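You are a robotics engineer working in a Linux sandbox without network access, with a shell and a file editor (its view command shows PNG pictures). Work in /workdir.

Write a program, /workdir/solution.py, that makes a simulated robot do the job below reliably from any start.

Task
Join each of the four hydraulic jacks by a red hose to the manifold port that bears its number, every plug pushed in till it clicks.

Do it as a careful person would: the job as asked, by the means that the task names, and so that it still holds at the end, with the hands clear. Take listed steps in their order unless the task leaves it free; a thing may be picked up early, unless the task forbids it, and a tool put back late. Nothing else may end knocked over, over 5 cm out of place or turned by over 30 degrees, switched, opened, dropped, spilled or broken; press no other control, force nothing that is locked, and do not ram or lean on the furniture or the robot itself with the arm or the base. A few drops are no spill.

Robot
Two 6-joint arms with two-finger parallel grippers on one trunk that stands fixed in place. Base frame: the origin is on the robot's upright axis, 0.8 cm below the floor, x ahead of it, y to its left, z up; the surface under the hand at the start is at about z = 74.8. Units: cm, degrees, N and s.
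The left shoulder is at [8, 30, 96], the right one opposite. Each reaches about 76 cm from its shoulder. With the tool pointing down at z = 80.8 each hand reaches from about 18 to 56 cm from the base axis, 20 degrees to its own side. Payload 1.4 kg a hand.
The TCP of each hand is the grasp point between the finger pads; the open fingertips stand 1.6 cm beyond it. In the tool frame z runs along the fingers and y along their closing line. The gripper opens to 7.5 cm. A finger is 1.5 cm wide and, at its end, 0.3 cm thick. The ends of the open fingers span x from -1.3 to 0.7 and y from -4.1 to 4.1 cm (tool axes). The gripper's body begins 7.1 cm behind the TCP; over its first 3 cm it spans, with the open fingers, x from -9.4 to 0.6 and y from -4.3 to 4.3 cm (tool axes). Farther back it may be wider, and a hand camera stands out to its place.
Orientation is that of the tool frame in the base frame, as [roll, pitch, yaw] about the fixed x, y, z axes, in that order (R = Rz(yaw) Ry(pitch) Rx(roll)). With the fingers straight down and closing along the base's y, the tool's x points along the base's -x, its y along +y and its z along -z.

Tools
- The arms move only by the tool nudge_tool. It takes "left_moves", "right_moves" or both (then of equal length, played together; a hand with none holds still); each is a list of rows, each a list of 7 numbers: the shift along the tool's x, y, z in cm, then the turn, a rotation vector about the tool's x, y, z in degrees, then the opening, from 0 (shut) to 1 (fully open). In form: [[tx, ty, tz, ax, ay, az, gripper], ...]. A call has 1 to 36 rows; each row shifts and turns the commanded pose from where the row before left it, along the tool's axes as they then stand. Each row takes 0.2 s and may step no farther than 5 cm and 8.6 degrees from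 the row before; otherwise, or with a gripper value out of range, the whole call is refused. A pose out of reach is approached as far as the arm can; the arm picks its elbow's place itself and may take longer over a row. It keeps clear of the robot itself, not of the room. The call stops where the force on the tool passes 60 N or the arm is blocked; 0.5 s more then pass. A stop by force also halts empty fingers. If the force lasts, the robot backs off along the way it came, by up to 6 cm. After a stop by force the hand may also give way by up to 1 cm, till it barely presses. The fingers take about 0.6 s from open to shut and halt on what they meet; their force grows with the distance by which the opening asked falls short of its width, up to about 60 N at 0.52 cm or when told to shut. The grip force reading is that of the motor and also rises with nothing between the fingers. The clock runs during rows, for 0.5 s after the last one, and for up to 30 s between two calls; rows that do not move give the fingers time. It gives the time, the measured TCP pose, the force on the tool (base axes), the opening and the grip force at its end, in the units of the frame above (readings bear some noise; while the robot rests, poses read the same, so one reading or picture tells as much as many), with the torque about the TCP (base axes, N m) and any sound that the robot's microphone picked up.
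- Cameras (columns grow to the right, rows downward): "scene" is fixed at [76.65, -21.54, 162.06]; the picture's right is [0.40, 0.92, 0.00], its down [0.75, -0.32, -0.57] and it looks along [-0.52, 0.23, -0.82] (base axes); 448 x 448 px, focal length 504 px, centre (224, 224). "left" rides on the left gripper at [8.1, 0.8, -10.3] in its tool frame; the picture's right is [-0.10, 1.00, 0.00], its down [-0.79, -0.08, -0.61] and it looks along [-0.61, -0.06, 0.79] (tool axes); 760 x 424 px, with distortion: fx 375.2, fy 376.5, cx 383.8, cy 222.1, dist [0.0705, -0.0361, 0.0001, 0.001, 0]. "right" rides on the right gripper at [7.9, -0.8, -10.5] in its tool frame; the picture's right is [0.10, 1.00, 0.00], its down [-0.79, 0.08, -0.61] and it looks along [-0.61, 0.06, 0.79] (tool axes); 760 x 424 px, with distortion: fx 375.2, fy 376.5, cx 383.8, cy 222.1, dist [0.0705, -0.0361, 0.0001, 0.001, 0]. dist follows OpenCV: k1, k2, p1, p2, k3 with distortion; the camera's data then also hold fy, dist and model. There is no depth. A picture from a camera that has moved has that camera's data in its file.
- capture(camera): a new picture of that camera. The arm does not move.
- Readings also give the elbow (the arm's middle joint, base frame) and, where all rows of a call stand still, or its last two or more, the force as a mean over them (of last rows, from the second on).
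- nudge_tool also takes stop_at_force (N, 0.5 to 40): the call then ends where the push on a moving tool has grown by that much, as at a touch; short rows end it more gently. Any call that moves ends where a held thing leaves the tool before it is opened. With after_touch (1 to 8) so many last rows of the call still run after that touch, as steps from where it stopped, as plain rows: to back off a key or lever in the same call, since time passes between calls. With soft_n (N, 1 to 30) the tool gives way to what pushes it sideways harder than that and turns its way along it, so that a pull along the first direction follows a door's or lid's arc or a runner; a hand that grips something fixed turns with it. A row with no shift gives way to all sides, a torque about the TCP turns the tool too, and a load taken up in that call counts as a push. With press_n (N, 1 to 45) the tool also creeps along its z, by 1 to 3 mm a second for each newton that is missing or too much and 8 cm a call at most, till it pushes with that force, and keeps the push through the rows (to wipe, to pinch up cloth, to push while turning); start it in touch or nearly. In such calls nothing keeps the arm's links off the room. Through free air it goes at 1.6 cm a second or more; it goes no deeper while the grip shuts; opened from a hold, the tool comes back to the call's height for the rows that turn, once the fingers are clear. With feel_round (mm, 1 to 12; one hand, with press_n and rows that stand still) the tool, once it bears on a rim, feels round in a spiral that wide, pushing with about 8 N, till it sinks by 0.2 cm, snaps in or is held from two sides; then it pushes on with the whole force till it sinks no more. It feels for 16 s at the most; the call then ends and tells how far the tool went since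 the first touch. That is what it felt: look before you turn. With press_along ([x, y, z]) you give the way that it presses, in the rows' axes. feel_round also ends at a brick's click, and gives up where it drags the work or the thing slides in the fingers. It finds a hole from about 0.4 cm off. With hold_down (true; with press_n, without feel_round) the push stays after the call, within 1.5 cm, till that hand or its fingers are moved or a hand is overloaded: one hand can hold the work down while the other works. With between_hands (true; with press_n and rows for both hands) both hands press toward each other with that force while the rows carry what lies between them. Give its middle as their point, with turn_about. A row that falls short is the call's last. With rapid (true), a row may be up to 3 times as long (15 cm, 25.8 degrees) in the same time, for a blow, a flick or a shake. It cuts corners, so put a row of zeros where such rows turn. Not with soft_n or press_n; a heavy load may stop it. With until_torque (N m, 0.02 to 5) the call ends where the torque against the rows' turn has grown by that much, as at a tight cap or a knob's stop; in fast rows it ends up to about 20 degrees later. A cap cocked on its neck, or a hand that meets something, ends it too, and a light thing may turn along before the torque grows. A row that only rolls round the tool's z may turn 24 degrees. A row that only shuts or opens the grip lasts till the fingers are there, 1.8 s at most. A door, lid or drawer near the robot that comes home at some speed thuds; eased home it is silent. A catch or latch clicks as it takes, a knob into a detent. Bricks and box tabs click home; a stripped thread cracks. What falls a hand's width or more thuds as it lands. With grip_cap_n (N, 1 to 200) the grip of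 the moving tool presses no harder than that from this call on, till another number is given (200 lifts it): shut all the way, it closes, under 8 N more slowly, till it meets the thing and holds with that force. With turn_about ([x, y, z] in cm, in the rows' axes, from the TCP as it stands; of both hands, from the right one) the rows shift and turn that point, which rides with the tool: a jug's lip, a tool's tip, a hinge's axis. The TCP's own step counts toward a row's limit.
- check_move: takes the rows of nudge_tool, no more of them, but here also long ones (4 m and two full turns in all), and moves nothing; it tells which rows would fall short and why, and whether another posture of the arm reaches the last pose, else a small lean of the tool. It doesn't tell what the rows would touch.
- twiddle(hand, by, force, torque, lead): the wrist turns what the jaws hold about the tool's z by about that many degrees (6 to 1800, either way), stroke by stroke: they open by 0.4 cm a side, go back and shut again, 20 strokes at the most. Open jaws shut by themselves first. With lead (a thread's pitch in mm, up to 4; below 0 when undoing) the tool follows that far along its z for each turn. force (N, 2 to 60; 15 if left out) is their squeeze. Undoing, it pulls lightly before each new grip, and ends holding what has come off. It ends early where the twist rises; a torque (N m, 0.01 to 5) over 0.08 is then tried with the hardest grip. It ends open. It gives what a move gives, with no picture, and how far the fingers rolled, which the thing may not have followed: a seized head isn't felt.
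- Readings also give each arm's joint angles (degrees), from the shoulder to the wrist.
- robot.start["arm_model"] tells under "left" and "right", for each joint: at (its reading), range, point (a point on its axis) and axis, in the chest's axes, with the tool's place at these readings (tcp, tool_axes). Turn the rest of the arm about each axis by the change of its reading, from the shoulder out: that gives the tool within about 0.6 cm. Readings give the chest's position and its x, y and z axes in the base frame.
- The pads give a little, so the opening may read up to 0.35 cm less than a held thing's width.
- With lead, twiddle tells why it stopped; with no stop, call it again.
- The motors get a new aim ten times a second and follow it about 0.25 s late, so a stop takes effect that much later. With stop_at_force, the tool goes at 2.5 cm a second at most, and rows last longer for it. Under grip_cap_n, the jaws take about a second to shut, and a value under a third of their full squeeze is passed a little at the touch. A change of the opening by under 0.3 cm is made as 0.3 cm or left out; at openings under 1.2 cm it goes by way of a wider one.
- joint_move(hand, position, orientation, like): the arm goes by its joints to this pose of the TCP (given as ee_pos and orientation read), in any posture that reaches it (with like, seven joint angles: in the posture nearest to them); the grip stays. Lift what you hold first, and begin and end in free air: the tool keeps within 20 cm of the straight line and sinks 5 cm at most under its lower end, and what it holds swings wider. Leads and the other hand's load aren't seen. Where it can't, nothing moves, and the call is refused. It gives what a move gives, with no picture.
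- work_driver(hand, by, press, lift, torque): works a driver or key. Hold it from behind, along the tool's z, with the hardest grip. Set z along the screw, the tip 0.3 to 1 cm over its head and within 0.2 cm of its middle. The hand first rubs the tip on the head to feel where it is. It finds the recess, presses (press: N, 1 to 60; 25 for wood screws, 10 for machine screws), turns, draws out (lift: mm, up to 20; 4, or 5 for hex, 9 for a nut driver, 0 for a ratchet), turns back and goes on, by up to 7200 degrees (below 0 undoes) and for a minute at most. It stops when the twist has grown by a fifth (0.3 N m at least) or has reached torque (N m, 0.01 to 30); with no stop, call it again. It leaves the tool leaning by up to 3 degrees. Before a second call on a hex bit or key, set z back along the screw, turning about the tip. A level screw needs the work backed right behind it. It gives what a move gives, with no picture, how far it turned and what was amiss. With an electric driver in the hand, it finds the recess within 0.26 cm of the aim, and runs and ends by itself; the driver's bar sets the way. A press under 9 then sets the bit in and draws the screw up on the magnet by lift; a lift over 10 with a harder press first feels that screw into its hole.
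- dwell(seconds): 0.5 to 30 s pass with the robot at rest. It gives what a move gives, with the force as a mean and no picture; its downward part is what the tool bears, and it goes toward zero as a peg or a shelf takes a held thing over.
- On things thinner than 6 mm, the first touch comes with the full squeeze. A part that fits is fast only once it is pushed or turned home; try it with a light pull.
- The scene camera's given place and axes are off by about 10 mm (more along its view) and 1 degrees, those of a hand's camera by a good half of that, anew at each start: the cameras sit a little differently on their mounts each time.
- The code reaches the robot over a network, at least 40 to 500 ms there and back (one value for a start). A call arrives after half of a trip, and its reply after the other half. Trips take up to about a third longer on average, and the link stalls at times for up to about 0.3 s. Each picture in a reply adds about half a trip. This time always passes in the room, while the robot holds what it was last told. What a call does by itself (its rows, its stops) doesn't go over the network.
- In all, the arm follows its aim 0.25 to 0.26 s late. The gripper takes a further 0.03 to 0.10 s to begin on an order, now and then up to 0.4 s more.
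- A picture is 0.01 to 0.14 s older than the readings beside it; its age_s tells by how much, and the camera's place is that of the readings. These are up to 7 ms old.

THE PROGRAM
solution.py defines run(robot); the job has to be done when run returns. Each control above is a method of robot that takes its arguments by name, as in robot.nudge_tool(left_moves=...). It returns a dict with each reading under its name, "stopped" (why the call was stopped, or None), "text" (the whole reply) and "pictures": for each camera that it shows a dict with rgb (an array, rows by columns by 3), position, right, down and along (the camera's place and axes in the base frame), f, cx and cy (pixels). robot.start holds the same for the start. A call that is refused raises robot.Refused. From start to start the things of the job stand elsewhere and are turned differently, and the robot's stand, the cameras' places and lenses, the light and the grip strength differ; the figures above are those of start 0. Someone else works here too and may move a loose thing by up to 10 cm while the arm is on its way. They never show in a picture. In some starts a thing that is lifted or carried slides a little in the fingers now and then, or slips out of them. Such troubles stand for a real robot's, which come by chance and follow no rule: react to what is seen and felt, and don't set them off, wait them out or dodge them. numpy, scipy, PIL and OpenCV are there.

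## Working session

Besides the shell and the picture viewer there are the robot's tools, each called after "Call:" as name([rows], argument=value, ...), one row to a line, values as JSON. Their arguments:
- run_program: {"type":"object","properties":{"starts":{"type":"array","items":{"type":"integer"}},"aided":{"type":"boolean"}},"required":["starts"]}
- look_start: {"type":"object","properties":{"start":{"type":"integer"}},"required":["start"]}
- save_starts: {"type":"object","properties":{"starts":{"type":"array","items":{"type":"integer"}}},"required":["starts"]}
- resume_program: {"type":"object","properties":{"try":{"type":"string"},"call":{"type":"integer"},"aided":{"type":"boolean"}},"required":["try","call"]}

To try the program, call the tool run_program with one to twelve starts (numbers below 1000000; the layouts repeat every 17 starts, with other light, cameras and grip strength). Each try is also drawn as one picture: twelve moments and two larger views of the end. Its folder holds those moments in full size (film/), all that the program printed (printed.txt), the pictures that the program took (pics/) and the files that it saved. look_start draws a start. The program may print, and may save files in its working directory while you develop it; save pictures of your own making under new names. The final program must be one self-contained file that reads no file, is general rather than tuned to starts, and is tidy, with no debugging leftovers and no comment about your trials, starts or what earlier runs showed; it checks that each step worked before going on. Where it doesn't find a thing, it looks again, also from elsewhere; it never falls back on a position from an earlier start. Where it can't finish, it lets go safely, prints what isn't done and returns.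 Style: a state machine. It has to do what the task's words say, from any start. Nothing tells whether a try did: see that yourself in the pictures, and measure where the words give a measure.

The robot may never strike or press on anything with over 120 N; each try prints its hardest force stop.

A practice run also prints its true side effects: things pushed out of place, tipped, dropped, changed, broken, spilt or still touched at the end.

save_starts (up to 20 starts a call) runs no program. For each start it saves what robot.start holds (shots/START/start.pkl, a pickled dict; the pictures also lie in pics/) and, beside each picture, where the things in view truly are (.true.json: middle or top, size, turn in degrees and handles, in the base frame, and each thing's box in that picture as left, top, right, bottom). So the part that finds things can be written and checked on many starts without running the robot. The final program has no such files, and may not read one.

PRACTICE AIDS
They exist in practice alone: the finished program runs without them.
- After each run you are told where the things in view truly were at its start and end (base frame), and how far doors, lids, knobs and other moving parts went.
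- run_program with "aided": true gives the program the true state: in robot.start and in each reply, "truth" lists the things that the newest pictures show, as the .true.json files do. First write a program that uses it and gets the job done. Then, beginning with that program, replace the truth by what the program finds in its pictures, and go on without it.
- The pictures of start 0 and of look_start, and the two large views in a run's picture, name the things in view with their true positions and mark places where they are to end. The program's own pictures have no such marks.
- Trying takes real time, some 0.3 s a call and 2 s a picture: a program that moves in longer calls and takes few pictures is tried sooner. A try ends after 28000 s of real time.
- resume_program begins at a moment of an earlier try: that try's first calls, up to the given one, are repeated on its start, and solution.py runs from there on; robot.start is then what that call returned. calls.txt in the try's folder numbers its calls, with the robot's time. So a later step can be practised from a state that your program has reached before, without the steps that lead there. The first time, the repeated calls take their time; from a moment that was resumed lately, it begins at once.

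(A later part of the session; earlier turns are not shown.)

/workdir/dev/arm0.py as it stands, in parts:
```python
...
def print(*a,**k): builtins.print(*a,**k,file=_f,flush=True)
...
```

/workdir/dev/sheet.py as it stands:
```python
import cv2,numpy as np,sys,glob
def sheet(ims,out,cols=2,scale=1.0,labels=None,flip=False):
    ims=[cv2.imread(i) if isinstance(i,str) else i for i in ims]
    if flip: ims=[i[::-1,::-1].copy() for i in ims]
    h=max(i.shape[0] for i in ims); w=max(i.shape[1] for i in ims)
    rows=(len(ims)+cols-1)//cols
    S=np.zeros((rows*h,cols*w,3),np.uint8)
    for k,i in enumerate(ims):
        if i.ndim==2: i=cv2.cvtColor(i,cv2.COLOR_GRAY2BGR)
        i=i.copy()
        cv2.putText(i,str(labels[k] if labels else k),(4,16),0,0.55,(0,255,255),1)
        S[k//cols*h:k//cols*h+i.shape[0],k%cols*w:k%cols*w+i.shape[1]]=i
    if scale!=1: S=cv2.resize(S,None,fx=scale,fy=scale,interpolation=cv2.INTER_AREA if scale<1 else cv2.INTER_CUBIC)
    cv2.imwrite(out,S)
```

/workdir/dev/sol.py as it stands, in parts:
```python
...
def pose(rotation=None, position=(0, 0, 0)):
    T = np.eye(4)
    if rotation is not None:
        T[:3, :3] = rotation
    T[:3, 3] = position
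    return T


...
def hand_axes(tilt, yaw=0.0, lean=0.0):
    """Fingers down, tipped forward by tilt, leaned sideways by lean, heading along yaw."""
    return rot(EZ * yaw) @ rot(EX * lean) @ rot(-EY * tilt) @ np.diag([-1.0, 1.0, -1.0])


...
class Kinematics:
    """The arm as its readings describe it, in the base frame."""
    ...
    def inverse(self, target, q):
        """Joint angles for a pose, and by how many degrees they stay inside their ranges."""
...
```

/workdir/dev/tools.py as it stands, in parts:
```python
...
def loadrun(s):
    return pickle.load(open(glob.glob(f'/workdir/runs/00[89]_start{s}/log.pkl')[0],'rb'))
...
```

```bash
cd /workdir; grep -n -B2 -A2 "heard" runs/0*/log.txt runs/0*/printed.txt | cut -c1-260; grep -n "push\|pull\|back" runs/010_start0/log.txt runs/010_start12/log.txt | cut -c1-170
```

```text
runs/010_start0/log.txt-42-   push24 rows 13 5 tip [0.99 0.12 0.3 ] ang [ 1.57 -1.54  1.48] H [0.39 0.09 0.65] [ 1.12 -2.46  1.05] 0.96
runs/010_start0/log.txt-43-     dq [ 0.   0.3  0.  -1.5  0.2  0. ]
runs/010_start0/log.txt:44:left t 47.5 at [-1.49 16.08  0.96] F [ 0.9  1.2 -4.2] w 2.09 stopped in row 9 (left hand): the arm was blocked (hand on something outside); the commanded pose is now the measured one ['heard: snap', 'stopped in row 9 (left hand): the
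runs/010_start0/log.txt-45-   push29 rows 15 4 tip [1.48 0.05 0.18] ang [ 0.37 -1.39  0.77] H [0.35 0.02 0.76] [ 0.26 -1.38  0.04] 0.89
runs/010_start0/log.txt-46-     dq [-0.3  0.4  0.3 -3.   0.4  0. ]
--
runs/010_start0/log.txt-93-   push19 rows 11 3 tip [1.29 0.04 0.14] ang [ 1.19 -0.67  0.6 ] H [0.31 0.04 0.7 ] [-0.11 -0.05  0.14] 0.91
runs/010_start0/log.txt-94-     dq [ 0.1  0.5 -0.4 -1.   1.3 -0.4]
runs/010_start0/log.txt:95:left t 92.2 at [-1.61  6.89  0.79] F [ 1.8 -1.2 -1.8] w 2.09 None ['heard: snap']
runs/010_start0/log.txt-96-   push24 rows 13 3 tip [ 1.42 -0.    0.18] ang [ 0.55 -1.38 -0.13] H [0.35 0.05 0.68] [-0.73 -0.47 -0.51] 0.94
runs/010_start0/log.txt-97-     dq [ 0.   0.6 -0.3 -1.5  1.4 -0.6]
--
runs/010_start12/log.txt-90-   push14 rows 9 4 tip [0.95 0.02 0.2 ] ang [ 1.3  -1.82 -0.75] H [0.45 0.05 0.58] [-0.62 -0.26 -0.09] 0.96
runs/010_start12/log.txt-91-     dq [-0.1  0.3  0.4 -2.6  1.5 -1.1]
runs/010_start12/log.txt:92:left t 92.7 at [-1.57  6.87  0.8 ] F [-6.4  2.   0.2] w 2.06 None ['heard: snap']
runs/010_start12/log.txt-93-   push19 rows 11 4 tip [1.38 0.02 0.14] ang [ 1.67 -1.63 -0.43] H [0.43 0.06 0.64] [-0.3   0.51 -0.07] 0.98
runs/010_start12/log.txt-94-     dq [-0.2  0.7  0.  -3.1  1.9 -1.1]
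runs/010_start0/log.txt:33:   push8 rows 5 5 tip [0.47 0.02 0.18] ang [ 0.27  0.62 -0.06] H [0.35 0.   0.76] [-0.55 -1.55 -0.23] 0.87
runs/010_start0/log.txt:36:   push14 rows 9 5 tip [0.62 0.07 0.36] ang [ 0.96 -1.68  0.88] H [0.32 0.05 0.68] [ 0.2  -3.42  0.51] 0.83
runs/010_start0/log.txt:39:   push19 rows 11 5 tip [1.01 0.11 0.3 ] ang [ 1.58 -1.88  1.37] H [0.37 0.08 0.67] [ 0.96 -2.79  0.88] 0.9
runs/010_start0/log.txt:42:   push24 rows 13 5 tip [0.99 0.12 0.3 ] ang [ 1.57 -1.54  1.48] H [0.39 0.09 0.65] [ 1.12 -2.46  1.05] 0.96
runs/010_start0/log.txt:45:   push29 rows 15 4 tip [1.48 0.05 0.18] ang [ 0.37 -1.39  0.77] H [0.35 0.02 0.76] [ 0.26 -1.38  0.04] 0.89
runs/010_start0/log.txt:48:   push34 rows 17 5 tip [1.45 0.04 0.19] ang [-0.84 -0.63  0.53] H [0.39 0.01 0.73] [-0.17 -1.28 -0.15] 0.89
runs/010_start0/log.txt:51:   push39 rows 19 5 tip [1.49 0.05 0.17] ang [-0.44 -0.15  0.54] H [0.33 0.02 0.78] [ 0.21 -0.85  0.01] 0.91
runs/010_start0/log.txt:54:   pull 5 tip [1.49 0.04 0.18] ang [-1.22 -2.35  0.8 ] H [0.33 0.05 0.79] [-0.33 -0.23 -0.  ] 0.91
runs/010_start0/log.txt:56:   back 5 tip [1.47 0.05 0.18] ang [-0.62 -0.94  0.5 ] H [0.35 0.03 0.76] [-0.27 -0.45 -0.02] 0.89
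runs/010_start0/log.txt:87:   push8 rows 5 4 tip [ 0.69 -0.01  0.21] ang [-0.21  0.02 -0.2 ] H [0.37 0.02 0.68] [-0.91 -0.64 -0.63] 0.89
runs/010_start0/log.txt:90:   push14 rows 9 4 tip [1.05 0.03 0.26] ang [ 1.16 -1.83  0.24] H [ 0.38 -0.    0.65] [-0.2  -1.36  0.07] 0.89
runs/010_start0/log.txt:93:   push19 rows 11 3 tip [1.29 0.04 0.14] ang [ 1.19 -0.67  0.6 ] H [0.31 0.04 0.7 ] [-0.11 -0.05  0.14] 0.91
runs/010_start0/log.txt:96:   push24 rows 13 3 tip [ 1.42 -0.    0.18] ang [ 0.55 -1.38 -0.13] H [0.35 0.05 0.68] [-0.73 -0.47 -0.51] 0.94
runs/010_start0/log.txt:99:   push29 rows 15 3 tip [1.45 0.03 0.15] ang [-0.34 -0.67  0.39] H [ 0.34 -0.    0.73] [-0.6  -0.32 -0.08] 0.87
runs/010_start0/log.txt:102:   push34 rows 17 4 tip [1.43 0.02 0.15] ang [-1.97 -0.03  0.14] H [ 0.39 -0.05  0.73] [-0.75 -0.14 -0.4 ] 0.87
runs/010_start0/log.txt:105:   push39 rows 19 4 tip [1.43 0.02 0.15] ang [-1.79  0.41  0.07] H [ 0.42 -0.1   0.72] [-0.73  0.19 -0.28] 0.87
runs/010_start0/log.txt:108:   pull 3 tip [1.42 0.03 0.17] ang [-1.24 -2.19  0.93] H [0.36 0.04 0.7 ] [-0.41  0.66  0.09] 0.87
runs/010_start0/log.txt:110:   back 3 tip [1.42 0.05 0.16] ang [-0.28 -0.8   0.37] H [0.34 0.05 0.68] [-0.36  0.45  0.02] 0.89
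runs/010_start12/log.txt:33:   push8 rows 5 6 tip [ 0.32 -0.04  0.24] ang [ 0.2   1.22 -0.26] H [0.39 0.02 0.58] [-0.68 -1.24 -1.1 ] 0.94
runs/010_start12/log.txt:36:   push14 rows 9 6 tip [0.7  0.04 0.24] ang [0.61 2.53 1.01] H [0.39 0.06 0.62] [-0.11  1.08  0.04] 0.87
runs/010_start12/log.txt:39:   push19 rows 11 6 tip [0.86 0.03 0.21] ang [0.   2.05 0.76] H [0.37 0.03 0.66] [-0.51  0.68 -0.12] 0.89
runs/010_start12/log.txt:42:   push24 rows 13 6 tip [0.84 0.05 0.21] ang [0.48 1.55 1.25] H [0.4  0.08 0.66] [-0.02  0.36  0.21] 0.93
runs/010_start12/log.txt:45:   push29 rows 15 6 tip [0.41 0.02 0.22] ang [-0.97  3.47  0.32] H [0.46 0.03 0.59] [-1.11  1.16 -0.44] 0.89
runs/010_start12/log.txt:48:   push34 rows 17 6 tip [ 0.36 -0.1   0.17] ang [ 3.73  3.7  -1.13] H [ 0.99 -0.    1.22] [ 3.42  1.95 -1.41] 0.76
runs/010_start12/log.txt:51:   push39 rows 19 6 tip [0.35 0.   0.29] ang [ 5.56  4.55 -0.16] H [ 0.65 -0.1   1.36] [ 4.8   1.78 -0.36] 0.75
runs/010_start12/log.txt:54:   pull 6 tip [ 0.18  0.01 -0.22] ang [ 1.86  1.86 -0.38] H [ 1.24 -0.03  1.38] [ 1.1   2.96 -1.36] 0.64
runs/010_start12/log.txt:56:   back 6 tip [ 0.49 -0.08  0.05] ang [ 4.06  2.37 -1.04] H [ 1.23 -0.03  1.26] [ 3.12  1.88 -1.38] 0.72
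runs/010_start12/log.txt:87:   push8 rows 5 4 tip [ 0.28 -0.03  0.22] ang [ 0.54 -0.13 -1.08] H [0.45 0.02 0.59] [-0.83 -0.67 -1.01] 0.91
runs/010_start12/log.txt:90:   push14 rows 9 4 tip [0.95 0.02 0.2 ] ang [ 1.3  -1.82 -0.75] H [0.45 0.05 0.58] [-0.62 -0.26 -0.09] 0.96
runs/010_start12/log.txt:93:   push19 rows 11 4 tip [1.38 0.02 0.14] ang [ 1.67 -1.63 -0.43] H [0.43 0.06 0.64] [-0.3   0.51 -0.07] 0.98
runs/010_start12/log.txt:96:   push24 rows 13 4 tip [1.38 0.01 0.14] ang [ 1.32 -1.54 -0.4 ] H [0.43 0.05 0.66] [-0.65  0.74 -0.17] 0.96
runs/010_start12/log.txt:99:   push29 rows 15 4 tip [1.32 0.04 0.13] ang [ 0.41  1.25 -0.18] H [0.48 0.02 0.62] [-0.47  2.82 -0.27] 0.96
runs/010_start12/log.txt:102:   push34 rows 17 4 tip [1.38 0.02 0.1 ] ang [-1.36  1.83  0.23] H [ 0.49 -0.03  0.69] [-0.9   3.9  -0.36] 0.96
runs/010_start12/log.txt:105:   push39 rows 19 4 tip [1.4  0.02 0.1 ] ang [-2.3   1.67  0.19] H [ 0.51 -0.04  0.74] [-1.93  3.24 -0.15] 0.91
runs/010_start12/log.txt:108:   pull 4 tip [1.35 0.04 0.15] ang [-2.26 -1.28  0.59] H [0.5  0.03 0.73] [-1.9   3.57 -0.12] 0.96
runs/010_start12/log.txt:110:   back 4 tip [1.4  0.03 0.12] ang [-1.    0.14  0.05] H [0.48 0.04 0.72] [-1.61  3.31  0.06] 0.94
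```

```bash
cd /workdir/dev; cat > t_things.py <<'E'
from tools import *
for s in range(17):
    st,L=loadrun(s)
    best=max((e['truth'] for e in L),key=lambda t:len(t))
    allt={}
    for e in L:
        for t in e['truth']: allt[(t['name'],tuple(np.round(t['centre'],0)))]=t
    P=np.array([t['centre'] for t in allt.values() if t['name']=='hose plug'])
    out=[]
    for t in allt.values():
        if any(k in t['name'] for k in('hose','jack','port','manifold','gauge','socket','coupl')): continue
        d=np.linalg.norm(P[:,:2]-t['centre'][:2],axis=1).min()
        if d<25: out.append(f"{t['name']} {np.round(t['centre'][:2]).astype(int)} h{t['foot_top_z'][1]-t['foot_top_z'][0]:.1f} d{d:.0f}")
    print(s,'; '.join(out))
print({t['name']:t.get('size') for t in allt.values()})
E
python t_things.py
cat > t_reach2.py <<'E'
from tools import *
st=pickle.load(open('../shots/0/start.pkl','rb')); K=Kinematics(st,'left')
for yaw in (-90,-60,-30,-13,0,13,30,60,90):
    print('yaw',yaw)
    for x in (28,36,44,52):
        print('  x',x,' '.join('%4d'%K.inverse(pose(hand_axes(30,yaw),[x,y,77.5 if x<52 else 80]),K.home)[1] for y in range(40,-26,-5)))
E
python t_reach2.py
```

```text
0 gear wheel [25 46] h1.4 d23; top plate [40 41] h2.2 d11; filter candle [36 54] h12.7 d24
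1 gear wheel [25 45] h1.4 d18; top plate [41 42] h2.2 d12; filter candle [35 54] h12.7 d23
2 top plate [47 35] h2.2 d13
3 gear wheel [23 40] h1.4 d22; top plate [39 37] h2.2 d11; filter candle [34 49] h12.7 d24
4 top plate [43 42] h2.2 d18
5 top plate [44 34] h2.2 d19
6 top plate [40 51] h2.2 d13; gear wheel [24 56] h1.4 d19; filter candle [35 64] h12.7 d24; filter candle [30 64] h12.7 d24
7 top plate [47 36] h2.2 d21
8 gear wheel [26 48] h1.4 d18; top plate [41 43] h2.2 d13; filter candle [32 56] h12.7 d23; filter candle [37 56] h12.7 d24
9 top plate [43 49] h2.2 d11; gear wheel [28 55] h1.4 d24
10 top plate [35 55] h2.2 d16
11 gear wheel [21 40] h1.4 d25; top plate [37 38] h2.2 d14
12 top plate [39 44] h2.2 d13; gear wheel [23 48] h1.4 d23
13 gear wheel [30 44] h1.4 d25; top plate [45 38] h2.2 d18
14 gear wheel [35 40] h1.4 d23; top plate [49 31] h2.2 d19
15 gear wheel [32 42] h1.4 d20; filter candle [39 49] h12.7 d24; top plate [47 35] h2.2 d12; filter candle [44 48] h12.7 d24
16 top plate [37 44] h2.2 d17
{'red hydraulic hose': None, 'hose plug': [2.2, 1.9, 5.6], 'top plate': [15.0, 15.0, 2.2], 'gear wheel': [5.4, 5.4, 1.4], 'filter candle': [2.2, 2.2, 12.7]}
yaw -90
  x 28   -9    1   14   28   27   29   34   41   49   60   72   70   61   41
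  x 36   -1    7   18   29   39   49   53   59   65   67   65   59   44 -180
  x 44    4   11   20   28   37   45   53   59   59   56   50   30 -180 -180
  x 52    8   14   21   28   35   39   40   39   36   19 -180 -180 -180 -180
yaw -60
  x 28   22   26   21   18   18   21   27   35   45   56   68   72   63   46
  x 36   31   42   39   36   37   39   44   51   60   70   72   64   53 -180
  x 44   38   46   54   57   58   60   64   71   74   68   61   48 -180 -180
  x 52   41   47   53   57   60   61   61   60   56   50 -180 -180 -180 -180
yaw -30
  x 28   23   16   12   11   14   19   27   36   47   59   71   67   56   28
  x 36   39   33   30   29   31   36   42   50   60   71   71   62   45 -180
  x 44   57   53   50   50   51   55   60   68   75   69   61   45 -180 -180
  x 52   63   67   70   72   73   72   70   67   62   53   22 -180 -180 -180
yaw -13
  x 28   18   13   10   10   14   21   29   39   51   63   64   56   44 -180
  x 36   34   30   28   28   31   36   43   52   63   69   64   53   30 -180
  x 44   53   49   47   48   50   55   61   69   73   66   56   34 -180 -180
  x 52   71   73   71   72   74   73   70   65   59   49 -180 -180 -180 -180
yaw 0
  x 28   16   11    9   11   16   23   32   43   55   57   54   46   31 -180
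  x 36   32   28   27   28   32   38   46   55   65   64   55   43 -180 -180
  x 44   51   48   47   48   51   56   63   70   67   59   48 -180 -180 -180
  x 52   74   72   71   72   74   71   67   61   53   41 -180 -180 -180 -180
yaw 13
  x 28   14   10   10   13   18   27   36   47   46   42   39   34 -180 -180
  x 36   31   28   28   30   34   41   49   60   57   53   44   30 -180 -180
  x 44   50   48   47   49   53   59   67   65   59   50   37 -180 -180 -180
  x 52   74   72   71   73   71   67   61   54   45   26 -180 -180 -180 -180
yaw 30
  x 28   14   11   12   16   23   32   38   32   27   23   20   16 -180 -180
  x 36   31   29   30   33   39   46   50   43   38   33   28 -180 -180 -180
  x 44   51   49   50   53   57   63   58   52   46   34 -180 -180 -180 -180
  x 52   73   72   70   67   63   57   50   42   29 -180 -180 -180 -180 -180
yaw 60
  x 28   18   18   21   26   22   12    4   -1   -5   -8  -11 -180 -180 -180
  x 36   37   36   39   42   31   23   15    9    4    0 -180 -180 -180 -180
  x 44   58   57   54   46   38   30   23   17   12 -180 -180 -180 -180 -180
  x 52   60   57   53   47   41   33   23    7 -180 -180 -180 -180 -180 -180
yaw 90
  x 28   27   28   14    1   -9  -17  -24  -29  -33  -36  -38 -180 -180 -180
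  x 36   39   29   18    7   -1   -8  -15  -20  -25  -28 -180 -180 -180 -180
  x 44   37   28   20   11    4   -2   -8  -13 -180 -180 -180 -180 -180 -180
  x 52   35   28   21   14    7    1 -180 -180 -180 -180 -180 -180 -180 -180
```

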